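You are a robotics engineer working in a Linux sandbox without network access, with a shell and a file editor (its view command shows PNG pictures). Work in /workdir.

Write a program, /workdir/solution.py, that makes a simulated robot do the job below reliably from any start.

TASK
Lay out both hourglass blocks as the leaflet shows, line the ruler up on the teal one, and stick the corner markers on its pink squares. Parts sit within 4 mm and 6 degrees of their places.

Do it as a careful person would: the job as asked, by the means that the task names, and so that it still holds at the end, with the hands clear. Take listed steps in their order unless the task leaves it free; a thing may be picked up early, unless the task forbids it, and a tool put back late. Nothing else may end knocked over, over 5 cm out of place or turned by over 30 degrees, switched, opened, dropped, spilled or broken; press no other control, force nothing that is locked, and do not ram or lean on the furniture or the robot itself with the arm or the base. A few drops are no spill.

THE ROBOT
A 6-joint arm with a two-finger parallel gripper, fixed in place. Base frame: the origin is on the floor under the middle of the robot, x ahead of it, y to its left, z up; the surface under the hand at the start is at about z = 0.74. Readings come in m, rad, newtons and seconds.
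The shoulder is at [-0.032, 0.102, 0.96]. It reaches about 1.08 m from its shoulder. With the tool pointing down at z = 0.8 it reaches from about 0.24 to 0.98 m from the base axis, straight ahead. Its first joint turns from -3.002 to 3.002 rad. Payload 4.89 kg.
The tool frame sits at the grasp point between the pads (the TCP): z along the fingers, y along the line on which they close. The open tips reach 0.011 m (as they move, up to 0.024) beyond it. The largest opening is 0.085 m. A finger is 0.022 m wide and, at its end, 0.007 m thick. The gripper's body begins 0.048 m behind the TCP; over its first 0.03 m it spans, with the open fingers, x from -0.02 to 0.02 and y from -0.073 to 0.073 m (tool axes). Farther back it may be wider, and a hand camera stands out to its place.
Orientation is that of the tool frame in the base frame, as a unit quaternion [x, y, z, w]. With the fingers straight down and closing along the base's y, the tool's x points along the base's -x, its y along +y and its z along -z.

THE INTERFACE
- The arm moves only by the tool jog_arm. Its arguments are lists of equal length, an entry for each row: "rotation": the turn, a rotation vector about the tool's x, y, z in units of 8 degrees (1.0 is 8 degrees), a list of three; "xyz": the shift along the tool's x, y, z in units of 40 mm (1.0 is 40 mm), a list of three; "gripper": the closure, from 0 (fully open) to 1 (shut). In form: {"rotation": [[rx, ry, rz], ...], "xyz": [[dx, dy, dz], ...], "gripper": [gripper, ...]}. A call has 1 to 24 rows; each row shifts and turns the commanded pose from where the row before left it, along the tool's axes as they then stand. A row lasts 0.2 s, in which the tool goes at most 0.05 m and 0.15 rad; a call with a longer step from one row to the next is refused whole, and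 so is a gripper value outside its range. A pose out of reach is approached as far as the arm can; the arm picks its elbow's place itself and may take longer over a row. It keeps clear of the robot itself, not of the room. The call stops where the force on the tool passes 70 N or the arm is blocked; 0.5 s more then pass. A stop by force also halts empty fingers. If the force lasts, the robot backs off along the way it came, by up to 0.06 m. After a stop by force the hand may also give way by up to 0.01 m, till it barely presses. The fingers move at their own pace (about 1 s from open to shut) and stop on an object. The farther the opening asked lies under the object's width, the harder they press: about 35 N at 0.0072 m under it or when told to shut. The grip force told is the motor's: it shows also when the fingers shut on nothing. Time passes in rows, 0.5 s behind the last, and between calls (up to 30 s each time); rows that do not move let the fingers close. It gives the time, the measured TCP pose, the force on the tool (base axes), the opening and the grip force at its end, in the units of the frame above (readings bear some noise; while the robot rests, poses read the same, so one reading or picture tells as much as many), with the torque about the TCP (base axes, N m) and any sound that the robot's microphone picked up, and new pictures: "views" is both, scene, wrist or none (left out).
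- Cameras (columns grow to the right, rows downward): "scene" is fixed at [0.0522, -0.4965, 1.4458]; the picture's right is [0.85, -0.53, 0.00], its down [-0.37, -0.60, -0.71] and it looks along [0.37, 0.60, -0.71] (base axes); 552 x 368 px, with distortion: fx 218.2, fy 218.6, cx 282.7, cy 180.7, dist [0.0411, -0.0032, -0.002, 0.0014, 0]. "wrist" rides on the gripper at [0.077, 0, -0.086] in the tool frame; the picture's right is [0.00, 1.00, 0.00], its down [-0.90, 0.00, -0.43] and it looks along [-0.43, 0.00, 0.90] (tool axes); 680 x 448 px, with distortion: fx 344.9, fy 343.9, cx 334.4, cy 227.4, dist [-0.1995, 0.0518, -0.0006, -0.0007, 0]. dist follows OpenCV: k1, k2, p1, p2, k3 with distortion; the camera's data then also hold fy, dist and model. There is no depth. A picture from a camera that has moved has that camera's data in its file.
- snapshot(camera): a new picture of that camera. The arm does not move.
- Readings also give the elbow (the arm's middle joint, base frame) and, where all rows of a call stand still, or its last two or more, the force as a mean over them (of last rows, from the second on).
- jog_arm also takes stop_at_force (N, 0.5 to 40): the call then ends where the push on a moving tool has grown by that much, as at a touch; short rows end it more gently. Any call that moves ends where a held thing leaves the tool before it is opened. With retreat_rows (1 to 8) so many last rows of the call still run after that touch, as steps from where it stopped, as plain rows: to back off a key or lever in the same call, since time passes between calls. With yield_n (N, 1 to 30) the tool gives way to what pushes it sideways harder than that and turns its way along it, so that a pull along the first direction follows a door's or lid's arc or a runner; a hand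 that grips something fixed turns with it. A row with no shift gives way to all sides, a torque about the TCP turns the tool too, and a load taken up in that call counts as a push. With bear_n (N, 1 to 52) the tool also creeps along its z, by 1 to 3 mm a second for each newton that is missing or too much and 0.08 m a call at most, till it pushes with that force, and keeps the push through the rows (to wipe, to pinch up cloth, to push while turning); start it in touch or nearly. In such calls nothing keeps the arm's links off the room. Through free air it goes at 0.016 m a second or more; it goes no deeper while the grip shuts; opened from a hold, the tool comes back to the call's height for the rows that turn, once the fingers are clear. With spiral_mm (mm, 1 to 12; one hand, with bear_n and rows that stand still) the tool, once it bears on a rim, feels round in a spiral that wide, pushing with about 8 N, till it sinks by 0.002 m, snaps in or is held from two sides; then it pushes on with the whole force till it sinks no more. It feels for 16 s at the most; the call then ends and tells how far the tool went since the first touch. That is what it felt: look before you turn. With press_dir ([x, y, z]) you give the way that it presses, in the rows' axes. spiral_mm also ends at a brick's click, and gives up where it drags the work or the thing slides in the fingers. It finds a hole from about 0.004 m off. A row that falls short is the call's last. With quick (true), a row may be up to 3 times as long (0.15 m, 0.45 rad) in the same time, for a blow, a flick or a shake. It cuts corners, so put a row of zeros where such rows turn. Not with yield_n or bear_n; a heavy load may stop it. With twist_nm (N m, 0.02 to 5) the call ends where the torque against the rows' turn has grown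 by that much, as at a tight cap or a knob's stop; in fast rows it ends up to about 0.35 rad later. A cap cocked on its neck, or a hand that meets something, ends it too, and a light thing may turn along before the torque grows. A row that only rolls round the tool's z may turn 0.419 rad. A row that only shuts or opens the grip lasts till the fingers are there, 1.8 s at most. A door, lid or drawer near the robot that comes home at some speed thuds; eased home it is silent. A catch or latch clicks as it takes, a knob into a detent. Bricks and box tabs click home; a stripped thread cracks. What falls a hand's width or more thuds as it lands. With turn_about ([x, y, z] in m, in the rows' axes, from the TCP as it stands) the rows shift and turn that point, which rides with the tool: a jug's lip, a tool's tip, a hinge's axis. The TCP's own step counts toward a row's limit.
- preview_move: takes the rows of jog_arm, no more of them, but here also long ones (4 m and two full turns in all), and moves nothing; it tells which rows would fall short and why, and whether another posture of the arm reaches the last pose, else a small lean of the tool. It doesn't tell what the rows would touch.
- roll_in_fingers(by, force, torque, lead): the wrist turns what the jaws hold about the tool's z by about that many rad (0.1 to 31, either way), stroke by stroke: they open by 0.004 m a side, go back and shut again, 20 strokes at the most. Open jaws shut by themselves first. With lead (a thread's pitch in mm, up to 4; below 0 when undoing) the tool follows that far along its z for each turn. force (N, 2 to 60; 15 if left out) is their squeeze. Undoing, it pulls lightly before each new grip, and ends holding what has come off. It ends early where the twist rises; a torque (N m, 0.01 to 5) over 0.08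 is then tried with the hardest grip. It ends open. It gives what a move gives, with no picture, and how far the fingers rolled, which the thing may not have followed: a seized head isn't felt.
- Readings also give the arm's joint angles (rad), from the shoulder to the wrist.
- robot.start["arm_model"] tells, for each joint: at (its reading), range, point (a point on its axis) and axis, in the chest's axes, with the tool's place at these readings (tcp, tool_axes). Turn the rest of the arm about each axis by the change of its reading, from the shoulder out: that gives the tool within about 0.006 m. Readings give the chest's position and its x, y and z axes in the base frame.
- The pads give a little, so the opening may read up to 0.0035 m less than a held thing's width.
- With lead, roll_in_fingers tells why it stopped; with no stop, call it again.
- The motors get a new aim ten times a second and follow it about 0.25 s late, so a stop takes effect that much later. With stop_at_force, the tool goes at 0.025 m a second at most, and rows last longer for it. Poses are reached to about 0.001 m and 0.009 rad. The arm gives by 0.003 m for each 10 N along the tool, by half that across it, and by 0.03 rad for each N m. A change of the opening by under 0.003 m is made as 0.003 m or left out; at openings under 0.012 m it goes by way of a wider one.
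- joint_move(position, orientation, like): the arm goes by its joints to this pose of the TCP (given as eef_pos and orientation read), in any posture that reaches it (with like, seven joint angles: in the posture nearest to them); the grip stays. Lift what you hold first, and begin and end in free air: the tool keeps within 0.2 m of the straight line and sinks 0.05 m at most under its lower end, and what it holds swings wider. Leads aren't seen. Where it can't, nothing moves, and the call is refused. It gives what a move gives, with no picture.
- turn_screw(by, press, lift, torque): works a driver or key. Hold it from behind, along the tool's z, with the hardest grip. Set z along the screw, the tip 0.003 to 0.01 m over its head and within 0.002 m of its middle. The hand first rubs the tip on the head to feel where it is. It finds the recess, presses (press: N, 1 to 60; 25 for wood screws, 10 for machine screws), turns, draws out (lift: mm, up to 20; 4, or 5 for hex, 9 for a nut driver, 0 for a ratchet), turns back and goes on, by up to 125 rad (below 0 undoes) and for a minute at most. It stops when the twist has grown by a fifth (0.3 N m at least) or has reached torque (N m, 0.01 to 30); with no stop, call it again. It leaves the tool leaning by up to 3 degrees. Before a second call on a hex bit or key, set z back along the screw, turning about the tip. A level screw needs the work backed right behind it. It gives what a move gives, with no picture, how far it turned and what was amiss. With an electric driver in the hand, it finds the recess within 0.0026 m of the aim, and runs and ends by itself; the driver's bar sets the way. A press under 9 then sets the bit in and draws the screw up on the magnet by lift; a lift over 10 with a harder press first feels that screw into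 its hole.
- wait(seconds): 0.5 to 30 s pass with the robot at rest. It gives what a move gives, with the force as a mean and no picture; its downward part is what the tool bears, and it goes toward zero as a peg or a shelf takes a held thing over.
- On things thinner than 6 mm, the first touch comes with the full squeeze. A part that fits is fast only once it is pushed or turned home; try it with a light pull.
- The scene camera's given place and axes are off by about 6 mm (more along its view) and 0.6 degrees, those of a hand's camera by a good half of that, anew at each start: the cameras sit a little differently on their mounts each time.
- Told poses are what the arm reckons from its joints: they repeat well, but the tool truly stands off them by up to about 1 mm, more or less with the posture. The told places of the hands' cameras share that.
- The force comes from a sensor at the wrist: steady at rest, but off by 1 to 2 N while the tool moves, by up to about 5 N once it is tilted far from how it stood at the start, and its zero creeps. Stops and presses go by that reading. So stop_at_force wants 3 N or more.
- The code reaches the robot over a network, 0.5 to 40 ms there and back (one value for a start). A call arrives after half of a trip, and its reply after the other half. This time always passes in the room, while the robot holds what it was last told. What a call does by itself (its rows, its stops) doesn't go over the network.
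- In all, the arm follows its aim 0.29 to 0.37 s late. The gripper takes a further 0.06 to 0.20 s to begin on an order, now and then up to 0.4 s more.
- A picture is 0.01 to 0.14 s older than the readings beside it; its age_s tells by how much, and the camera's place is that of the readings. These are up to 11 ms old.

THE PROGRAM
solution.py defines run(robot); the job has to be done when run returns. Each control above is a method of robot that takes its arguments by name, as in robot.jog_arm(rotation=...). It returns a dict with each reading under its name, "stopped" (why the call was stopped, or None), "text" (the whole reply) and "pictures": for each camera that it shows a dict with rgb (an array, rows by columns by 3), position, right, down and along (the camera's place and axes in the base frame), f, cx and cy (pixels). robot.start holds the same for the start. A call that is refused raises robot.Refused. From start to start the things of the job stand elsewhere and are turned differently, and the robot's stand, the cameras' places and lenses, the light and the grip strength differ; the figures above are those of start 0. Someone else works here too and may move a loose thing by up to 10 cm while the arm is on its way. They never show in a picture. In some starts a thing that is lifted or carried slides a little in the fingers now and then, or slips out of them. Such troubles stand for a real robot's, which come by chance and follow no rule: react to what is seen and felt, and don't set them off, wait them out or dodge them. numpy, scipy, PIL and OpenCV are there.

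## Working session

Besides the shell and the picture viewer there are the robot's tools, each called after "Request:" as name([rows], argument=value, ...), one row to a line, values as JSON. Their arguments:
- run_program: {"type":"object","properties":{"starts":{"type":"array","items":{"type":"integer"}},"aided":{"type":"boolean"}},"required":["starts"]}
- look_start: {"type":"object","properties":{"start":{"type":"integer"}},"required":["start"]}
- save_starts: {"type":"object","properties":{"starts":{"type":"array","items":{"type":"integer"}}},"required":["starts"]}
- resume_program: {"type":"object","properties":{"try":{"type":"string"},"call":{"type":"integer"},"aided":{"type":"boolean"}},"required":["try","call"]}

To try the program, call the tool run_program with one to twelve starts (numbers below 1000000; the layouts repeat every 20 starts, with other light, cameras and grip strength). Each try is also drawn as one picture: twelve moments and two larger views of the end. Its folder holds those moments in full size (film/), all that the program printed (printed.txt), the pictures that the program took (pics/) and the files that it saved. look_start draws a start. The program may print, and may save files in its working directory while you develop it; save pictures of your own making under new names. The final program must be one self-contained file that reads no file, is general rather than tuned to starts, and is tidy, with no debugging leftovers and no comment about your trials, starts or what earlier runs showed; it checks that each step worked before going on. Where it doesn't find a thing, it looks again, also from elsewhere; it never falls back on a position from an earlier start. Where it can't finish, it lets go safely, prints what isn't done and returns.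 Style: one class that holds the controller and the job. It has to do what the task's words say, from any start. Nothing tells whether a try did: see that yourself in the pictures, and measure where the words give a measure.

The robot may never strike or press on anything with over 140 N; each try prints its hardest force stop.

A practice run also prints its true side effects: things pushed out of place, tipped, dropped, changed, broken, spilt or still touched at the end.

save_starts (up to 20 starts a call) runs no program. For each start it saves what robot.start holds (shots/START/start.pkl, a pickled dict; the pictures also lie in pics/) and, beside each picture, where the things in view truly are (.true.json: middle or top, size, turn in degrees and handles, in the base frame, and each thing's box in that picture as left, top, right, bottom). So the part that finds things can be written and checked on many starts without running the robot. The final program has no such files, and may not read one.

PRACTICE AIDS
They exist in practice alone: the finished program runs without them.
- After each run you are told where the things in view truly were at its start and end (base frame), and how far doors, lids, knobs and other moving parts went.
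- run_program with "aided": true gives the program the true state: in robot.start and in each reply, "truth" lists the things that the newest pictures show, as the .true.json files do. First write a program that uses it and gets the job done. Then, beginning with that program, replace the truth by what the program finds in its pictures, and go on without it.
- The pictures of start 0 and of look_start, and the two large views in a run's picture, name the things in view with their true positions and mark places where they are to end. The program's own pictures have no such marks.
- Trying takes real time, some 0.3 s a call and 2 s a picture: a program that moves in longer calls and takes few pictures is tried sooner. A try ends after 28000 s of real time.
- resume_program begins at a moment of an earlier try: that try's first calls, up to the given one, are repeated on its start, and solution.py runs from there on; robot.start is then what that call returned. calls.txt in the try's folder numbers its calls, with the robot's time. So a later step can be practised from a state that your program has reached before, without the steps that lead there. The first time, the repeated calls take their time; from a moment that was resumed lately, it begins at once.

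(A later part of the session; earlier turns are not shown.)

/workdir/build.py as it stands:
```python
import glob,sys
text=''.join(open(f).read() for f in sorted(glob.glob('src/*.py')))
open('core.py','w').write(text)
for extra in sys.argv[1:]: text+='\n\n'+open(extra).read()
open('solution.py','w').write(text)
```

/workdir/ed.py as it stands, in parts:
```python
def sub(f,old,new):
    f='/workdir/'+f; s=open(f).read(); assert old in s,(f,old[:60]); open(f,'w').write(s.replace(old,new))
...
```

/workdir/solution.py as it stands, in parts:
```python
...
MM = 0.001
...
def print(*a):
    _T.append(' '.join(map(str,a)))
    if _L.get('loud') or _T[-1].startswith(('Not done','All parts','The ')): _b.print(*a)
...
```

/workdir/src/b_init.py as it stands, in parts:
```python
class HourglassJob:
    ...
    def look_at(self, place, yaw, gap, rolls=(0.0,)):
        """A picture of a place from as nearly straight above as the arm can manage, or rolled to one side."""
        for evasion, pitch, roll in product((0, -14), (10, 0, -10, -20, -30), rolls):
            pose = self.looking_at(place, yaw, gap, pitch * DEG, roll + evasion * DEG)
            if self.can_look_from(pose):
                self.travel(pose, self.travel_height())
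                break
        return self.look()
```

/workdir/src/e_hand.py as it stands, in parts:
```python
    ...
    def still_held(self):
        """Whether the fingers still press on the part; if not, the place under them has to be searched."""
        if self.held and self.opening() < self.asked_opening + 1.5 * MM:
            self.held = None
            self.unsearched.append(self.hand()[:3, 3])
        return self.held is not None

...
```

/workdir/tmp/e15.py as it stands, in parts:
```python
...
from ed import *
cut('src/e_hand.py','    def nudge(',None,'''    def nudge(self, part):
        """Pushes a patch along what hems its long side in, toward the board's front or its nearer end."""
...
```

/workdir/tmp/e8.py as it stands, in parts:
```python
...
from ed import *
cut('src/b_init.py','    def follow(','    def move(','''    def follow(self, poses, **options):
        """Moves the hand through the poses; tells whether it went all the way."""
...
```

View /workdir/tmp/a.png

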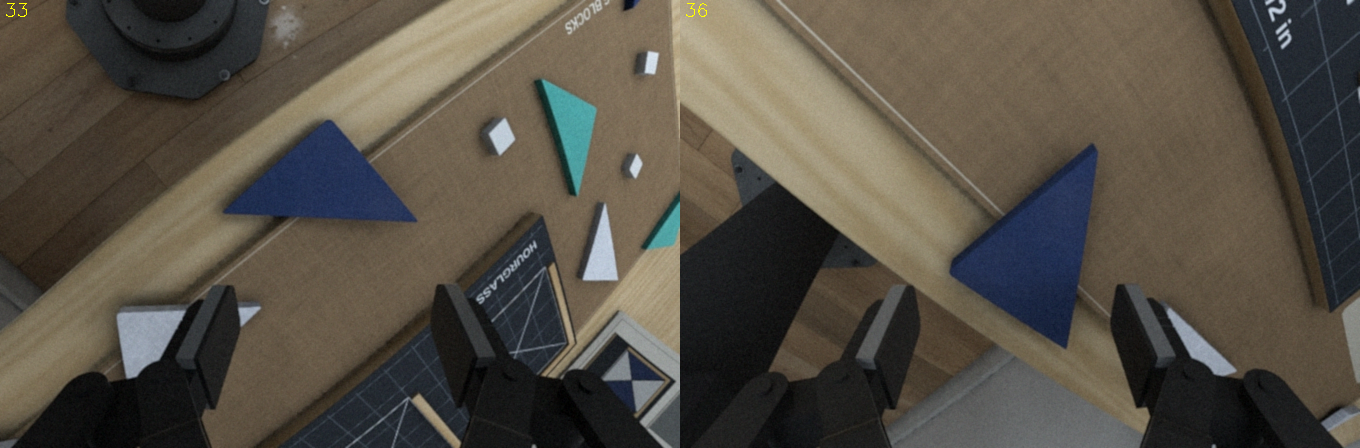

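```bash
cd /workdir && rm -rf tmp/src_v5 && cp -r src tmp/src_v5 && python3 build.py && awk 'length>120{print FILENAME": "FNR": "length}' solution.py; wc -l solution.py; sed -n 1,95p solution.py; grep -n -E "print|open\(|pickle|truth|start [0-9]" solution.py; sed -n 70,76p runs/024_start455/calls.txt | cut -c1-200; cat runs/024_start455/printed.txt
```

```text
1416 solution.py
"""Lays out two hourglass blocks, lines the ruler up on the teal one and sticks on its corner markers.

Poses are 4x4 matrices in the base frame unless their name says otherwise. The layout board's frame
lies in the middle of its top, x to the right and y toward the back fence; the mat's lies on the mat,
under the board's first place. A part's frame lies in the middle of its underside; a patch's apex
points along its -y. The hand's frame is the tool's, turned upright: z points away from the fingers
and x away from the camera.
"""
from itertools import cycle, product
from types import SimpleNamespace

import cv2
import numpy as np
from scipy.spatial.transform import Rotation

MM = 0.001
DEG = np.pi / 180
UP = np.array([0.0, 0.0, 1.0])
HAND_TO_TOOL = np.diag([-1.0, 1.0, -1.0, 1.0])

# The kit.
INCH = 25.4 * MM
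BLOCK = 4.5 * INCH
BLOCK_CENTRES = ((-92.85 * MM, 12.85 * MM), (62.15 * MM, 12.85 * MM))
BOARD = np.array([(-165, -90), (165, -90), (165, 90), (-165, 90)]) * MM
BOARD_THICKNESS = 12 * MM
MAT_THICKNESS = 8 * MM
DESK_HEIGHT = 0.74
FENCES = np.array([(-157.7, 70.4, 161.4, 77.6), (-157.7, -44.2, -150.5, 70.4),
                   (-2.7, -44.2, 4.6, 70.4)]) * MM
FENCE_HEIGHT = 4 * MM
PATCH_CORNERS = np.array([(-55.9, 27.5), (0.0, -28.4), (55.9, 27.5)]) * MM
PATCH_FROM_CENTRE = 29.15 * MM
RULER_HALF = 3 * INCH
PINK_SQUARES = np.array([(48.1, 66.2), (48.1, -48.1), (-66.2, -48.1)]) * MM
PINK_HALF = 10 * MM
KNOB = np.array([8.8, -8.8]) * MM
KNOB_TOP = 27 * MM
MARKER_HALF = 9.4 * MM
THICKNESS = {"patch": 8 * MM, "marker": 9 * MM, "ruler": 3 * MM}
OUTLINE = {"patch": PATCH_CORNERS,
           "marker": np.array([(-1, -1), (1, -1), (1, 1), (-1, 1)]) * MARKER_HALF,
           "ruler": np.array([(-1, -1), (1, -1), (1, 1), (-1, 1)]) * RULER_HALF}
GRIP_WIDTH = {"patch": 55 * MM, "marker": 19 * MM, "ruler": 22 * MM}

# The desk, in the mat's frame: the leaflet leans behind the mat, and a wall runs past its right end.
MAT = np.array([-0.42, -0.21, 0.42, 0.10])
DESK_FRONT = -0.245
LEAFLET_HALF = 0.3
LEAFLET_FOOT = 0.116
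WALL = 0.565

# The leaflet's order: each block's colours, and for each side its outward turn and how far from its
# place a patch is set down so that the fingers have room. From there it is slid home.
BLOCK_COLOURS = (("navy", "white", "navy", "white"), ("white", "teal", "white", "teal"))
SIDES = (("left", 90 * DEG, (13 * MM, -4 * MM)), ("back", 0.0, (18 * MM, -13 * MM)),
         ("right", -90 * DEG, (14 * MM, -12 * MM)), ("front", 180 * DEG, (0.0, -25 * MM)))

# How near its place a part is brought, and how near it has to be in the end.
GOOD = {"patch": (2.0 * MM, 2.5 * DEG), "ruler": (1.8 * MM, 1.0 * DEG), "marker": (1.8 * MM, 3.5 * DEG)}
ALLOWED = (3.2 * MM, 4.5 * DEG)
SLIDING = (45 * MM, 2.5 * DEG)

# The places in the mat's frame that are looked at in a search. Each new search shifts the close views.
OVERVIEWS = ((0.0, -0.07), (0.3, -0.07), (-0.32, -0.07))
CLOSE_VIEWS = ((0.0, 0.0), (-0.25, 0.03), (-0.25, -0.16), (-0.48, -0.14), (-0.48, 0.08), (0.0, -0.17),
               (0.25, -0.16), (0.42, -0.14), (0.42, 0.08), (0.25, 0.03))
SEARCH_SHIFTS = ((0.0, 0.0), (0.06, 0.08), (-0.08, 0.08), (0.08, -0.05), (-0.1, -0.05))

# The tilts, in degrees, at which a part that leans on an edge is looked for.
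TILTS = {"patch": (8, 16, 24), "marker": (12, 24, 36, 48), "ruler": (6,)}

# How far a fit may shift and turn a part that lies anyhow, and one that lies flat at a known height.
ANY_WAY = (0.005, 0.005, 0.005, 0.15, 0.15, 0.1)
FLAT = (0.005, 0.005, 0, 0, 0, 0.1)

# The hand: how far the fingertips reach beyond the TCP at each opening; the half width, thickness and
# height over the tip of a pad and of its backing; and where the camera rides.
FULL_OPENING = 85 * MM
TIP_REACH = np.array([(0, 23.9), (21, 24.1), (34, 23.1), (51, 20.9), (59, 19), (68, 17), (85, 11)]) * MM
FINGER_HALF_WIDTH = 11 * MM
FINGER_THICKNESS = 8 * MM
FINGER_TIERS = ((FINGER_HALF_WIDTH, FINGER_THICKNESS, 0.0), (8 * MM, 12.5 * MM, 2.5 * MM))
CAMERA_PLACE = np.array([-0.077, 0.0, 0.086])
CAMERA_ALONG = np.array([0.43, 0.0, -0.903])

# The wrist: how far it may turn, how far it is above the TCP, and where the forearm ends beside it.
WRIST_LIMIT = 162 * DEG
WRIST_HEIGHT = 0.25
FOREARM_END = np.array([-0.06, -0.185, 0.0])

# How far the hand may lean when it lays a part, and how far the fingertips may stay above their usual depth.
MOST_LEAN = {"patch": 20 * DEG, "marker": 10 * DEG, "ruler": 25 * DEG}
MOST_RISE = {"patch": 3.2 * MM, "marker": 4.2 * MM, "ruler": 3.2 * MM}

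649:        """Whether a part's top is even and unlike what is round it, which printed outlines and letters are not."""
849:        """Whether an outline is only made of print and glare: it reaches into things, or the ruler's lines cross it."""
864:    def is_on_print(self, seen):
865:        """Whether a sighting lies on the board or the ruler, whose printed lines can look like a part."""
886:                if kind != "ruler" and self.is_on_print(seen):
1407:                print("The layout board wasn't found.")
1409:            print(f"The robot refused a move: {refusal}")
1412:        print("Not done: " + ", ".join(left) + "." if left else "All parts are in their places.")
70 88.2 s jog_arm
71 90.2 s jog_arm
72 91.7 s jog_arm
73 96.0 s jog_arm
74 96.0 s preview_move
75 98.3 s jog_arm
76 98.4 s snapshot
All parts are in their places.
```

```bash
cd /workdir && python3 - <<'E'
from ed import *
sub('src/e_hand.py','''self.asked_opening + 1.5 * MM:
            self.held = None
''','''self.asked_opening + 1.5 * MM:
            print(f"The {self.held.kind} slipped out of the fingers.")
            self.held = None
''')
sub('src/b_init.py','as nearly straight above as the arm can manage, or rolled to one side.','as nearly straight above as the arm and the wall allow, or rolled to one side.')
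E
rm -rf tmp/src_v5 && cp -r src tmp/src_v5 && python3 build.py && awk 'length>120{print FILENAME": "FNR": "length}' solution.py; python3 -c "import solution"; tail -22 solution.py; md5sum solution.py
```

```text
        """Puts down whatever is still held and takes the open hand up and away from the work."""
        if self.still_held():
            self.set_aside(yaw_of(self.hand() @ self.held.in_hand))
        self.asked_opening = FULL_OPENING
        if self.mat is not None:
            self.travel(self.mat @ frame(0, -0.08, 0.25, np.pi / 2), self.mat[2, 3] + 0.15)

    def run(self):
        try:
            if self.get_ready():
                self.do_steps()
            else:
                print("The layout board wasn't found.")
        except self.robot.Refused as refusal:
            print(f"The robot refused a move: {refusal}")
        self.withdraw()
        left = [step.name for step in self.steps if not self.is_done(step, at_last=True)]
        print("Not done: " + ", ".join(left) + "." if left else "All parts are in their places.")


def run(robot):
    HourglassJob(robot).run()
e5ac5bdea5c7ba95f55f29d982d9c9e2  solution.py
```

Request:
run_program(starts=[681,683,686,687,689,690,691,694,695,697,698,699])

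```text
start 681: the program ran to its end; ended at 597 s after 465 calls; force stops 0; side effects: none; picture: runs/028_start681/film.png
truly, at the start (base frame, m): gridded layout board middle [0.498, 0.254, 0.756], turned -46.0 degrees; white triangle patch middle [0.354, 0.441, 0.752], turned 59.0 degrees; navy triangle patch middle [0.176, 0.406, 0.752], turned -136.0 degrees; white triangle patch middle [0.678, -0.131, 0.752], turned -44.0 degrees; navy triangle patch middle [0.308, 0.237, 0.752], turned -58.0 degrees; teal triangle patch middle [0.292, 0.495, 0.752], turned 44.0 degrees; white triangle patch middle [0.558, -0.042, 0.752], turned -125.0 degrees; teal triangle patch middle [0.241, 0.339, 0.752], turned -136.0 degrees; white triangle patch middle [0.387, 0.099, 0.752], turned 114.0 degrees; knobbed square ruler middle [0.778, -0.016, 0.761], turned -44.0 degrees; white corner marker middle [0.216, 0.237, 0.751], turned -176.0 degrees; white corner marker middle [0.079, 0.427, 0.752], turned 131.0 degrees; white corner marker middle [0.243, 0.578, 0.752], turned -128.0 degrees; hourglass blocks leaflet middle [0.645, 0.461, 0.873], turned -54.0 degrees; brown project board middle [0.459, 0.216, 0.744], turned -46.0 degrees
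truly, at the end (base frame, m): gridded layout board middle [0.499, 0.255, 0.756], turned -46.0 degrees; white triangle patch middle [0.571, 0.198, 0.764], turned -136.0 degrees; navy triangle patch middle [0.463, 0.309, 0.764], turned -136.0 degrees; white triangle patch middle [0.531, 0.241, 0.764], turned 44.0 degrees; navy triangle patch middle [0.423, 0.351, 0.764], turned 44.0 degrees; teal triangle patch middle [0.53, 0.2, 0.764], turned 134.0 degrees; white triangle patch middle [0.422, 0.31, 0.764], turned 134.0 degrees; teal triangle patch middle [0.572, 0.24, 0.764], turned -46.0 degrees; white triangle patch middle [0.464, 0.351, 0.764], turned -45.0 degrees; knobbed square ruler middle [0.551, 0.191, 0.781], turned -46.0 degrees; white corner marker middle [0.551, 0.124, 0.775], turned 135.0 degrees; white corner marker middle [0.471, 0.205, 0.775], turned 135.0 degrees; white corner marker middle [0.631, 0.203, 0.775], turned -135.0 degrees; brown project board middle [0.459, 0.216, 0.744], turned -46.0 degrees; hourglass blocks leaflet middle [0.645, 0.461, 0.873], turned -54.0 degrees
The patch slipped out of the fingers.
All parts are in their places.

start 683: the program ran to its end; ended at 609 s after 468 calls; force stops 0; side effects: none; picture: runs/028_start683/film.png
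truly, at the start (base frame, m): gridded layout board middle [0.68, 0.286, 0.756], turned -45.0 degrees; white triangle patch middle [0.536, 0.458, 0.752], turned 45.0 degrees; navy triangle patch middle [0.355, 0.434, 0.752], turned -135.0 degrees; white triangle patch middle [0.873, -0.096, 0.752], turned -75.0 degrees; navy triangle patch middle [0.51, 0.186, 0.752], turned -64.0 degrees; teal triangle patch middle [0.458, 0.649, 0.752], turned 110.0 degrees; white triangle patch middle [0.762, -0.023, 0.752], turned -158.0 degrees; teal triangle patch middle [0.405, 0.277, 0.752], turned 101.0 degrees; white triangle patch middle [0.625, 0.112, 0.752], turned -45.0 degrees; knobbed square ruler middle [0.976, 0.143, 0.761], turned -47.0 degrees; white corner marker middle [0.319, 0.517, 0.752], turned -32.0 degrees; white corner marker middle [0.267, 0.387, 0.748], turned -127.0 degrees; white corner marker middle [0.25, 0.422, 0.752], turned 127.0 degrees
truly, at the end (base frame, m): gridded layout board middle [0.68, 0.287, 0.756], turned -45.0 degrees; white triangle patch middle [0.753, 0.232, 0.764], turned -134.0 degrees; navy triangle patch middle [0.644, 0.341, 0.764], turned -135.0 degrees; white triangle patch middle [0.602, 0.342, 0.764], turned 135.0 degrees; navy triangle patch middle [0.602, 0.383, 0.764], turned 45.0 degrees; teal triangle patch middle [0.753, 0.274, 0.764], turned -45.0 degrees; white triangle patch middle [0.712, 0.274, 0.764], turned 45.0 degrees; teal triangle patch middle [0.712, 0.232, 0.764], turned 136.0 degrees; white triangle patch middle [0.644, 0.383, 0.764], turned -45.0 degrees; knobbed square ruler middle [0.733, 0.225, 0.781], turned -45.0 degrees; white corner marker middle [0.814, 0.238, 0.775], turned -44.0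 degrees; white corner marker middle [0.734, 0.157, 0.775], turned -135.0 degrees; white corner marker middle [0.653, 0.238, 0.775], turned 135.0 degrees; brown project board middle [0.641, 0.248, 0.744], turned -45.0 degrees; hourglass blocks leaflet middle [0.843, 0.471, 0.873], turned -40.0 degrees
The patch slipped out of the fingers.
The patch slipped out of the fingers.
The patch slipped out of the fingers.
All parts are in their places.

start 686: the program ran to its end; ended at 972 s after 712 calls; force stops 0; side effects: none; picture: runs/028_start686/film.png
truly, at the start (base frame, m): gridded layout board middle [0.573, 0.18, 0.756], turned -45.0 degrees; white triangle patch middle [0.43, 0.352, 0.752], turned 45.0 degrees; navy triangle patch middle [0.231, 0.459, 0.749], turned -140.0 degrees; white triangle patch middle [0.765, -0.166, 0.752], turned -43.0 degrees; navy triangle patch middle [0.43, 0.112, 0.752], turned -50.0 degrees; teal triangle patch middle [0.364, 0.418, 0.752], turned 45.0 degrees; white triangle patch middle [0.635, -0.079, 0.752], turned -135.0 degrees; teal triangle patch middle [0.29, 0.155, 0.75], turned 14.0 degrees; white triangle patch middle [0.523, -0.038, 0.752], turned 90.0 degrees; knobbed square ruler middle [0.846, 0.002, 0.761], turned 136.0 degrees; white corner marker middle [0.238, 0.225, 0.752], turned -52.0 degrees; brown project board middle [0.535, 0.141, 0.744], turned -45.0 degrees; hourglass blocks leaflet middle [0.718, 0.36, 0.873], turned -49.0 degrees
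truly, at the end (base frame, m): gridded layout board middle [0.574, 0.181, 0.756], turned -45.0 degrees; white triangle patch middle [0.605, 0.167, 0.764], turned 45.0 degrees; navy triangle patch middle [0.538, 0.236, 0.764], turned -135.0 degrees; white triangle patch middle [0.537, 0.277, 0.764], turned -45.0 degrees; navy triangle patch middle [0.496, 0.276, 0.764], turned 45.0 degrees; teal triangle patch middle [0.606, 0.126, 0.764], turned 135.0 degrees; white triangle patch middle [0.497, 0.235, 0.764], turned 135.0 degrees; teal triangle patch middle [0.647, 0.167, 0.764], turned -45.0 degrees; white triangle patch middle [0.647, 0.126, 0.764], turned -135.0 degrees; knobbed square ruler middle [0.627, 0.118, 0.781], turned -45.0 degrees; white corner marker middle [0.627, 0.051, 0.775], turned 45.0 degrees; white corner marker middle [0.288, 0.252, 0.757], turned -168.0 degrees; white corner marker middle [0.708, 0.132, 0.775], turned -135.0 degrees; brown project board middle [0.535, 0.142, 0.744], turned -45.0 degrees; hourglass blocks leaflet middle [0.718, 0.36, 0.873], turned -49.0 degrees
The marker slipped out of the fingers.
Not done: corner marker 3.

start 687: the program ran to its end; ended at 574 s after 443 calls; force stops 0; side effects: none; picture: runs/028_start687/film.png
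truly, at the start (base frame, m): gridded layout board middle [0.538, 0.357, 0.756], turned -45.0 degrees; white triangle patch middle [0.394, 0.529, 0.752], turned 45.0 degrees; navy triangle patch middle [0.195, 0.487, 0.752], turned 57.0 degrees; white triangle patch middle [0.754, -0.031, 0.751], turned -33.0 degrees; navy triangle patch middle [0.373, 0.289, 0.752], turned 171.0 degrees; teal triangle patch middle [0.333, 0.571, 0.752], turned 45.0 degrees; white triangle patch middle [0.629, -0.051, 0.749], turned -43.0 degrees; teal triangle patch middle [0.28, 0.439, 0.752], turned -135.0 degrees; white triangle patch middle [0.474, 0.168, 0.752], turned -49.0 degrees; knobbed square ruler middle [0.844, 0.145, 0.761], turned -10.0 degrees; white corner marker middle [0.282, 0.671, 0.752], turned -149.0 degrees; white corner marker middle [0.325, 0.371, 0.752], turned -20.0 degrees; white corner marker middle [0.379, 0.667, 0.75], turned -152.0 degrees; brown project board middle [0.499, 0.318, 0.744], turned -45.0 degrees
truly, at the end (base frame, m): gridded layout board middle [0.538, 0.358, 0.756], turned -45.0 degrees; white triangle patch middle [0.461, 0.412, 0.764], turned 135.0 degrees; navy triangle patch middle [0.461, 0.453, 0.764], turned 45.0 degrees; white triangle patch middle [0.502, 0.454, 0.764], turned -45.0 degrees; navy triangle patch middle [0.502, 0.411, 0.764], turned -135.0 degrees; teal triangle patch middle [0.571, 0.302, 0.764], turned 135.0 degrees; white triangle patch middle [0.612, 0.303, 0.764], turned -135.0 degrees; teal triangle patch middle [0.612, 0.344, 0.764], turned -45.0 degrees; white triangle patch middle [0.57, 0.344, 0.764], turned 45.0 degrees; knobbed square ruler middle [0.591, 0.296, 0.781], turned -45.0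 degrees; white corner marker middle [0.51, 0.308, 0.775], turned -135.0 degrees; white corner marker middle [0.591, 0.228, 0.775], turned -45.0 degrees; white corner marker middle [0.673, 0.309, 0.775], turned -135.0 degrees; brown project board middle [0.499, 0.318, 0.744], turned -45.0 degrees; hourglass blocks leaflet middle [0.724, 0.532, 0.873], turned -51.0 degrees
The patch slipped out of the fingers.
The patch slipped out of the fingers.
All parts are in their places.

start 689: the program ran to its end; ended at 564 s after 404 calls; force stops 0; side effects: none; picture: runs/028_start689/film.png
truly, at the start (base frame, m): gridded layout board middle [0.529, 0.156, 0.756], turned -45.0 degrees; white triangle patch middle [0.387, 0.329, 0.752], turned 45.0 degrees; navy triangle patch middle [0.179, 0.305, 0.752], turned 102.0 degrees; white triangle patch middle [0.689, -0.237, 0.752], turned -129.0 degrees; navy triangle patch middle [0.347, 0.126, 0.752], turned 125.0 degrees; teal triangle patch middle [0.321, 0.395, 0.752], turned 45.0 degrees; white triangle patch middle [0.606, -0.126, 0.752], turned 48.0 degrees; teal triangle patch middle [0.264, 0.214, 0.752], turned 65.0 degrees; white triangle patch middle [0.431, -0.049, 0.752], turned 17.0 degrees; knobbed square ruler middle [0.742, -0.042, 0.761], turned -45.0 degrees; white corner marker middle [0.278, 0.475, 0.752], turned -116.0 degrees; white corner marker middle [0.343, 0.494, 0.75], turned -72.0 degrees; white corner marker middle [0.186, 0.465, 0.744], turned -115.0 degrees; brown project board middle [0.49, 0.117, 0.744], turned -45.0 degrees; hourglass blocks leaflet middle [0.76, 0.268, 0.873], turned -45.0 degrees
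truly, at the end (base frame, m): gridded layout board middle [0.529, 0.156, 0.756], turned -45.0 degrees; white triangle patch middle [0.452, 0.211, 0.764], turned 135.0 degrees; navy triangle patch middle [0.452, 0.252, 0.764], turned 45.0 degrees; white triangle patch middle [0.562, 0.142, 0.764], turned 44.0 degrees; navy triangle patch middle [0.493, 0.211, 0.764], turned -135.0 degrees; teal triangle patch middle [0.602, 0.142, 0.764], turned -46.0 degrees; white triangle patch middle [0.493, 0.252, 0.764], turned -46.0 degrees; teal triangle patch middle [0.561, 0.1, 0.764], turned 135.0 degrees; white triangle patch middle [0.602, 0.1, 0.764], turned -135.0 degrees; knobbed square ruler middle [0.582, 0.095, 0.781], turned -45.0 degrees; white corner marker middle [0.664, 0.107, 0.775], turned 135.0 degrees; white corner marker middle [0.501, 0.108, 0.775], turned -136.0 degrees; white corner marker middle [0.582, 0.027, 0.775], turned 134.0 degrees; brown project board middle [0.49, 0.117, 0.744], turned -45.0 degrees; hourglass blocks leaflet middle [0.76, 0.268, 0.873], turned -45.0 degrees
All parts are in their places.

start 690: the program ran to its end; ended at 534 s after 422 calls; force stops 0; side effects: none; picture: runs/028_start690/film.png
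truly, at the start (base frame, m): gridded layout board middle [0.68, 0.286, 0.756], turned -45.0 degrees; white triangle patch middle [0.536, 0.458, 0.752], turned 45.0 degrees; navy triangle patch middle [0.355, 0.434, 0.752], turned -135.0 degrees; white triangle patch middle [0.878, -0.104, 0.752], turned 1.0 degrees; navy triangle patch middle [0.483, 0.184, 0.752], turned -77.0 degrees; teal triangle patch middle [0.471, 0.644, 0.752], turned 100.0 degrees; white triangle patch middle [0.71, -0.001, 0.752], turned 58.0 degrees; teal triangle patch middle [0.398, 0.339, 0.752], turned 130.0 degrees; white triangle patch middle [0.585, 0.116, 0.752], turned 30.0 degrees; knobbed square ruler middle [0.969, 0.107, 0.761], turned 27.0 degrees; white corner marker middle [0.298, 0.491, 0.752], turned 48.0 degrees; white corner marker middle [0.378, 0.588, 0.749], turned -41.0 degrees; white corner marker middle [0.45, 0.517, 0.752], turned 158.0 degrees; brown project board middle [0.641, 0.247, 0.744], turned -45.0 degrees
truly, at the end (base frame, m): gridded layout board middle [0.68, 0.287, 0.756], turned -45.0 degrees; white triangle patch middle [0.753, 0.232, 0.764], turned -135.0 degrees; navy triangle patch middle [0.644, 0.341, 0.764], turned -135.0 degrees; white triangle patch middle [0.644, 0.382, 0.764], turned -45.0 degrees; navy triangle patch middle [0.602, 0.383, 0.764], turned 45.0 degrees; teal triangle patch middle [0.753, 0.273, 0.764], turned -45.0 degrees; white triangle patch middle [0.712, 0.273, 0.764], turned 45.0 degrees; teal triangle patch middle [0.712, 0.232, 0.764], turned 135.0 degrees; white triangle patch middle [0.602, 0.341, 0.764], turned 135.0 degrees; knobbed square ruler middle [0.733, 0.225, 0.781], turned -45.0 degrees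; white corner marker middle [0.733, 0.156, 0.775], turned 45.0 degrees; white corner marker middle [0.652, 0.237, 0.775], turned -135.0 degrees; white corner marker middle [0.814, 0.237, 0.775], turned 135.0 degrees; brown project board middle [0.641, 0.248, 0.744], turned -45.0 degrees; hourglass blocks leaflet middle [0.805, 0.52, 0.873], turned -50.0 degrees
All parts are in their places.

start 691: the program ran to its end; ended at 619 s after 466 calls; force stops 0; side effects: none; picture: runs/028_start691/film.png
truly, at the start (base frame, m): gridded layout board middle [0.604, 0.223, 0.756], turned -44.0 degrees; white triangle patch middle [0.458, 0.394, 0.752], turned 46.0 degrees; navy triangle patch middle [0.372, 0.567, 0.752], turned -149.0 degrees; white triangle patch middle [0.738, -0.17, 0.752], turned -153.0 degrees; navy triangle patch middle [0.376, 0.163, 0.752], turned -120.0 degrees; teal triangle patch middle [0.392, 0.458, 0.752], turned 46.0 degrees; white triangle patch middle [0.649, -0.08, 0.752], turned 3.0 degrees; teal triangle patch middle [0.335, 0.331, 0.752], turned -61.0 degrees; white triangle patch middle [0.51, 0.0, 0.749], turned -79.0 degrees; knobbed square ruler middle [0.906, 0.032, 0.761], turned -172.0 degrees; white corner marker middle [0.299, 0.264, 0.752], turned -12.0 degrees; white corner marker middle [0.208, 0.376, 0.752], turned -147.0 degrees; white corner marker middle [0.524, 0.438, 0.752], turned 142.0 degrees; brown project board middle [0.566, 0.184, 0.744], turned -44.0 degrees; hourglass blocks leaflet middle [0.74, 0.417, 0.873], turned -45.0 degrees
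truly, at the end (base frame, m): gridded layout board middle [0.604, 0.224, 0.756], turned -44.0 degrees; white triangle patch middle [0.678, 0.169, 0.764], turned -134.0 degrees; navy triangle patch middle [0.525, 0.319, 0.764], turned 46.0 degrees; white triangle patch middle [0.637, 0.211, 0.764], turned 45.0 degrees; navy triangle patch middle [0.567, 0.278, 0.764], turned -134.0 degrees; teal triangle patch middle [0.637, 0.169, 0.764], turned 136.0 degrees; white triangle patch middle [0.567, 0.319, 0.764], turned -44.0 degrees; teal triangle patch middle [0.678, 0.211, 0.764], turned -45.0 degrees; white triangle patch middle [0.526, 0.276, 0.764], turned 136.0 degrees; knobbed square ruler middle [0.658, 0.162, 0.781], turned -44.0 degrees; white corner marker middle [0.739, 0.176, 0.775], turned 46.0 degrees; white corner marker middle [0.659, 0.095, 0.775], turned 136.0 degrees; white corner marker middle [0.578, 0.174, 0.775], turned 136.0 degrees; brown project board middle [0.566, 0.184, 0.744], turned -44.0 degrees; hourglass blocks leaflet middle [0.74, 0.417, 0.873], turned -45.0 degrees
The patch slipped out of the fingers.
The patch slipped out of the fingers.
All parts are in their places.

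start 694: the program ran to its end; ended at 551 s after 422 calls; force stops 0; side effects: none; picture: runs/028_start694/film.png
truly, at the start (base frame, m): gridded layout board middle [0.609, 0.286, 0.756], turned -45.0 degrees; white triangle patch middle [0.465, 0.458, 0.752], turned 45.0 degrees; navy triangle patch middle [0.284, 0.434, 0.752], turned -135.0 degrees; white triangle patch middle [0.787, -0.076, 0.752], turned -10.0 degrees; navy triangle patch middle [0.402, 0.242, 0.752], turned -134.0 degrees; teal triangle patch middle [0.383, 0.588, 0.752], turned 161.0 degrees; white triangle patch middle [0.69, 0.043, 0.752], turned -116.0 degrees; teal triangle patch middle [0.35, 0.368, 0.752], turned -135.0 degrees; white triangle patch middle [0.535, 0.092, 0.752], turned -69.0 degrees; knobbed square ruler middle [0.92, 0.088, 0.761], turned -175.0 degrees; white corner marker middle [0.297, 0.542, 0.752], turned -25.0 degrees; white corner marker middle [0.188, 0.455, 0.752], turned -116.0 degrees; white corner marker middle [0.188, 0.398, 0.749], turned 40.0 degrees
truly, at the end (base frame, m): gridded layout board middle [0.609, 0.287, 0.756], turned -45.0 degrees; white triangle patch middle [0.683, 0.232, 0.764], turned -135.0 degrees; navy triangle patch middle [0.531, 0.382, 0.764], turned 45.0 degrees; white triangle patch middle [0.573, 0.382, 0.764], turned -45.0 degrees; navy triangle patch middle [0.573, 0.341, 0.764], turned -135.0 degrees; teal triangle patch middle [0.641, 0.231, 0.764], turned 135.0 degrees; white triangle patch middle [0.532, 0.341, 0.764], turned 135.0 degrees; teal triangle patch middle [0.683, 0.273, 0.764], turned -45.0 degrees; white triangle patch middle [0.641, 0.273, 0.764], turned 45.0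 degrees; knobbed square ruler middle [0.662, 0.225, 0.781], turned -45.0 degrees; white corner marker middle [0.743, 0.237, 0.775], turned -46.0 degrees; white corner marker middle [0.661, 0.157, 0.775], turned -136.0 degrees; white corner marker middle [0.581, 0.237, 0.775], turned 44.0 degrees; brown project board middle [0.57, 0.248, 0.744], turned -45.0 degrees; hourglass blocks leaflet middle [0.8, 0.461, 0.873], turned -34.0 degrees
The patch slipped out of the fingers.
All parts are in their places.

start 695: the program ran to its end; ended at 581 s after 428 calls; force stops 0; side effects: none; picture: runs/028_start695/film.png
truly, at the start (base frame, m): gridded layout board middle [0.624, 0.341, 0.756], turned -44.0 degrees; white triangle patch middle [0.478, 0.512, 0.752], turned 46.0 degrees; navy triangle patch middle [0.29, 0.538, 0.752], turned 134.0 degrees; white triangle patch middle [0.739, -0.029, 0.752], turned 144.0 degrees; navy triangle patch middle [0.492, 0.231, 0.752], turned 52.0 degrees; teal triangle patch middle [0.362, 0.63, 0.752], turned -22.0 degrees; white triangle patch middle [0.776, 0.172, 0.752], turned -130.0 degrees; teal triangle patch middle [0.334, 0.385, 0.752], turned -112.0 degrees; white triangle patch middle [0.603, 0.149, 0.752], turned -58.0 degrees; knobbed square ruler middle [0.931, 0.133, 0.761], turned 131.0 degrees; white corner marker middle [0.436, 0.673, 0.75], turned -16.0 degrees; white corner marker middle [0.479, 0.629, 0.75], turned 74.0 degrees; white corner marker middle [0.195, 0.501, 0.752], turned 124.0 degrees; brown project board middle [0.585, 0.302, 0.744], turned -44.0 degrees
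truly, at the end (base frame, m): gridded layout board middle [0.624, 0.342, 0.756], turned -44.0 degrees; white triangle patch middle [0.697, 0.288, 0.764], turned -134.0 degrees; navy triangle patch middle [0.587, 0.396, 0.764], turned -134.0 degrees; white triangle patch middle [0.587, 0.438, 0.764], turned -44.0 degrees; navy triangle patch middle [0.545, 0.436, 0.764], turned 46.0 degrees; teal triangle patch middle [0.657, 0.287, 0.764], turned 136.0 degrees; white triangle patch middle [0.546, 0.395, 0.764], turned 136.0 degrees; teal triangle patch middle [0.698, 0.329, 0.764], turned -44.0 degrees; white triangle patch middle [0.656, 0.329, 0.764], turned 46.0 degrees; knobbed square ruler middle [0.677, 0.28, 0.781], turned -44.0 degrees; white corner marker middle [0.758, 0.292, 0.775], turned -44.0 degrees; white corner marker middle [0.596, 0.29, 0.775], turned 47.0 degrees; white corner marker middle [0.678, 0.211, 0.775], turned 136.0 degrees; brown project board middle [0.585, 0.302, 0.744], turned -44.0 degrees; hourglass blocks leaflet middle [0.83, 0.477, 0.873], turned -42.0 degrees
All parts are in their places.

start 697: the program ran to its end; ended at 571 s after 429 calls; force stops 0; side effects: none; picture: runs/028_start697/film.png
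truly, at the start (base frame, m): gridded layout board middle [0.609, 0.286, 0.756], turned -45.0 degrees; white triangle patch middle [0.427, 0.49, 0.752], turned -143.0 degrees; navy triangle patch middle [0.231, 0.448, 0.752], turned -18.0 degrees; white triangle patch middle [0.734, -0.108, 0.752], turned -67.0 degrees; navy triangle patch middle [0.436, 0.199, 0.752], turned -21.0 degrees; teal triangle patch middle [0.392, 0.625, 0.752], turned 62.0 degrees; white triangle patch middle [0.649, -0.021, 0.752], turned -128.0 degrees; teal triangle patch middle [0.35, 0.368, 0.752], turned -135.0 degrees; white triangle patch middle [0.541, 0.117, 0.752], turned 33.0 degrees; knobbed square ruler middle [0.876, 0.016, 0.761], turned -107.0 degrees; white corner marker middle [0.391, 0.327, 0.752], turned -141.0 degrees; white corner marker middle [0.294, 0.523, 0.752], turned 31.0 degrees; brown project board middle [0.57, 0.247, 0.744], turned -45.0 degrees; hourglass blocks leaflet middle [0.731, 0.498, 0.873], turned -47.0 degrees
truly, at the end (base frame, m): gridded layout board middle [0.609, 0.287, 0.756], turned -45.0 degrees; white triangle patch middle [0.641, 0.273, 0.764], turned 45.0 degrees; navy triangle patch middle [0.531, 0.383, 0.764], turned 45.0 degrees; white triangle patch middle [0.572, 0.382, 0.764], turned -45.0 degrees; navy triangle patch middle [0.572, 0.341, 0.764], turned -135.0 degrees; teal triangle patch middle [0.682, 0.274, 0.764], turned -45.0 degrees; white triangle patch middle [0.531, 0.341, 0.764], turned 135.0 degrees; teal triangle patch middle [0.641, 0.231, 0.764], turned 136.0 degrees; white triangle patch middle [0.682, 0.231, 0.764], turned -135.0 degrees; knobbed square ruler middle [0.663, 0.224, 0.781], turned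 -45.0 degrees; white corner marker middle [0.662, 0.156, 0.775], turned -134.0 degrees; white corner marker middle [0.582, 0.237, 0.775], turned 45.0 degrees; white corner marker middle [0.743, 0.237, 0.775], turned 45.0 degrees; brown project board middle [0.57, 0.248, 0.744], turned -45.0 degrees; hourglass blocks leaflet middle [0.731, 0.498, 0.873], turned -47.0 degrees
All parts are in their places.

start 698: the program ran to its end; ended at 498 s after 392 calls; force stops 0; side effects: none; picture: runs/028_start698/film.png
truly, at the start (base frame, m): gridded layout board middle [0.506, 0.328, 0.756], turned -45.0 degrees; white triangle patch middle [0.361, 0.499, 0.752], turned 45.0 degrees; navy triangle patch middle [0.072, 0.456, 0.752], turned -32.0 degrees; white triangle patch middle [0.724, -0.045, 0.753], turned -160.0 degrees; navy triangle patch middle [0.321, 0.201, 0.75], turned -84.0 degrees; teal triangle patch middle [0.315, 0.663, 0.752], turned 143.0 degrees; white triangle patch middle [0.53, 0.029, 0.752], turned 94.0 degrees; teal triangle patch middle [0.247, 0.409, 0.752], turned -135.0 degrees; white triangle patch middle [0.429, 0.118, 0.752], turned -39.0 degrees; knobbed square ruler middle [0.795, 0.121, 0.761], turned 45.0 degrees; white corner marker middle [0.26, 0.521, 0.752], turned 69.0 degrees; white corner marker middle [0.278, 0.32, 0.752], turned 140.0 degrees; white corner marker middle [0.164, 0.5, 0.752], turned -77.0 degrees; brown project board middle [0.467, 0.289, 0.744], turned -45.0 degrees; hourglass blocks leaflet middle [0.638, 0.531, 0.873], turned -48.0 degrees
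truly, at the end (base frame, m): gridded layout board middle [0.506, 0.328, 0.756], turned -45.0 degrees; white triangle patch middle [0.428, 0.382, 0.764], turned 135.0 degrees; navy triangle patch middle [0.469, 0.382, 0.764], turned -135.0 degrees; white triangle patch middle [0.469, 0.424, 0.764], turned -45.0 degrees; navy triangle patch middle [0.428, 0.424, 0.764], turned 45.0 degrees; teal triangle patch middle [0.538, 0.273, 0.764], turned 135.0 degrees; white triangle patch middle [0.579, 0.273, 0.764], turned -135.0 degrees; teal triangle patch middle [0.579, 0.314, 0.764], turned -45.0 degrees; white triangle patch middle [0.538, 0.315, 0.764], turned 45.0 degrees; knobbed square ruler middle [0.559, 0.267, 0.781], turned -45.0 degrees; white corner marker middle [0.639, 0.281, 0.775], turned 46.0 degrees; white corner marker middle [0.478, 0.279, 0.775], turned 136.0 degrees; white corner marker middle [0.559, 0.199, 0.775], turned -135.0 degrees; brown project board middle [0.467, 0.289, 0.744], turned -45.0 degrees; hourglass blocks leaflet middle [0.638, 0.531, 0.873], turned -48.0 degrees
All parts are in their places.

start 699: the program ran to its end; ended at 569 s after 426 calls; force stops 0; side effects: none; picture: runs/028_start699/film.png
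truly, at the start (base frame, m): gridded layout board middle [0.644, 0.251, 0.756], turned -45.0 degrees; white triangle patch middle [0.5, 0.423, 0.752], turned 45.0 degrees; navy triangle patch middle [0.279, 0.345, 0.752], turned 30.0 degrees; white triangle patch middle [0.83, -0.143, 0.752], turned -97.0 degrees; navy triangle patch middle [0.415, 0.215, 0.752], turned 92.0 degrees; teal triangle patch middle [0.435, 0.489, 0.752], turned 45.0 degrees; white triangle patch middle [0.651, -0.046, 0.752], turned 24.0 degrees; teal triangle patch middle [0.386, 0.333, 0.752], turned -135.0 degrees; white triangle patch middle [0.505, 0.077, 0.749], turned -93.0 degrees; knobbed square ruler middle [0.938, 0.008, 0.761], turned -180.0 degrees; white corner marker middle [0.317, 0.498, 0.752], turned -123.0 degrees; white corner marker middle [0.533, 0.519, 0.749], turned -87.0 degrees; brown project board middle [0.605, 0.212, 0.744], turned -45.0 degrees
truly, at the end (base frame, m): gridded layout board middle [0.644, 0.252, 0.756], turned -45.0 degrees; white triangle patch middle [0.718, 0.196, 0.764], turned -135.0 degrees; navy triangle patch middle [0.609, 0.307, 0.764], turned -135.0 degrees; white triangle patch middle [0.567, 0.305, 0.764], turned 136.0 degrees; navy triangle patch middle [0.567, 0.347, 0.764], turned 45.0 degrees; teal triangle patch middle [0.677, 0.196, 0.764], turned 135.0 degrees; white triangle patch middle [0.608, 0.347, 0.764], turned -45.0 degrees; teal triangle patch middle [0.718, 0.238, 0.764], turned -45.0 degrees; white triangle patch middle [0.676, 0.238, 0.764], turned 45.0 degrees; knobbed square ruler middle [0.698, 0.19, 0.781], turned -44.0 degrees; white corner marker middle [0.698, 0.122, 0.775], turned 46.0 degrees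; white corner marker middle [0.778, 0.203, 0.775], turned -134.0 degrees; white corner marker middle [0.617, 0.203, 0.775], turned -134.0 degrees; brown project board middle [0.605, 0.212, 0.744], turned -45.0 degrees; hourglass blocks leaflet middle [0.834, 0.415, 0.873], turned -35.0 degrees
All parts are in their places.
```

```bash
cd /workdir && md5sum solution.py && wc -l solution.py src/*.py && ls runs | tail -20
```

```text
e5ac5bdea5c7ba95f55f29d982d9c9e2  solution.py
  1417 solution.py
   177 src/a_head.py
   156 src/b_init.py
   380 src/c_vision.py
   214 src/d_world.py
   269 src/e_hand.py
   221 src/f_job.py
  2834 total
025_start576
025_start577
025_start578
026_start15
026_start7
026_start9
027_start15
027_start9
028_start681
028_start683
028_start686
028_start687
028_start689
028_start690
028_start691
028_start694
028_start695
028_start697
028_start698
028_start699
```

```bash
cd /workdir && ls runs/028_start686 runs/028_start686/pics | head -150 && cat runs/028_start686/printed.txt && wc -l runs/028_start686/calls.txt
```

```text
runs/028_start686:
calls.txt
film
film.png
pics
printed.txt
solution.py

runs/028_start686/pics:
000_scene.json
000_scene.png
000_wrist.json
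000_wrist.png
003_wrist.json
003_wrist.png
007_wrist.json
007_wrist.png
010_wrist.json
010_wrist.png
014_wrist.json
014_wrist.png
018_wrist.json
018_wrist.png
021_wrist.json
021_wrist.png
025_wrist.json
025_wrist.png
028_wrist.json
028_wrist.png
032_wrist.json
032_wrist.png
036_wrist.json
036_wrist.png
039_wrist.json
039_wrist.png
043_wrist.json
043_wrist.png
051_wrist.json
051_wrist.png
059_wrist.json
059_wrist.png
069_wrist.json
069_wrist.png
073_wrist.json
073_wrist.png
077_wrist.json
077_wrist.png
080_wrist.json
080_wrist.png
089_wrist.json
089_wrist.png
099_wrist.json
099_wrist.png
108_wrist.json
108_wrist.png
112_wrist.json
112_wrist.png
115_wrist.json
115_wrist.png
118_wrist.json
118_wrist.png
126_wrist.json
126_wrist.png
135_wrist.json
135_wrist.png
144_wrist.json
144_wrist.png
148_wrist.json
148_wrist.png
151_wrist.json
151_wrist.png
154_wrist.json
154_wrist.png
162_wrist.json
162_wrist.png
170_wrist.json
170_wrist.png
180_wrist.json
180_wrist.png
184_wrist.json
184_wrist.png
187_wrist.json
187_wrist.png
190_wrist.json
190_wrist.png
197_wrist.json
197_wrist.png
204_wrist.json
204_wrist.png
213_wrist.json
213_wrist.png
217_wrist.json
217_wrist.png
220_wrist.json
220_wrist.png
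226_wrist.json
226_wrist.png
244_wrist.json
244_wrist.png
247_wrist.json
247_wrist.png
250_wrist.json
250_wrist.png
257_wrist.json
257_wrist.png
265_wrist.json
265_wrist.png
274_wrist.json
274_wrist.png
277_wrist.json
277_wrist.png
280_wrist.json
280_wrist.png
284_wrist.json
284_wrist.png
292_wrist.json
292_wrist.png
302_wrist.json
302_wrist.png
312_wrist.json
312_wrist.png
315_wrist.json
315_wrist.png
318_wrist.json
318_wrist.png
321_wrist.json
321_wrist.png
329_wrist.json
329_wrist.png
337_wrist.json
337_wrist.png
347_wrist.json
347_wrist.png
350_wrist.json
350_wrist.png
353_wrist.json
353_wrist.png
356_wrist.json
356_wrist.png
365_wrist.json
365_wrist.png
375_wrist.json
375_wrist.png
379_wrist.json
379_wrist.png
382_wrist.json
382_wrist.png
385_wrist.json
385_wrist.png
392_wrist.json
The marker slipped out of the fingers.
Not done: corner marker 3.
712 runs/028_start686/calls.txt
```

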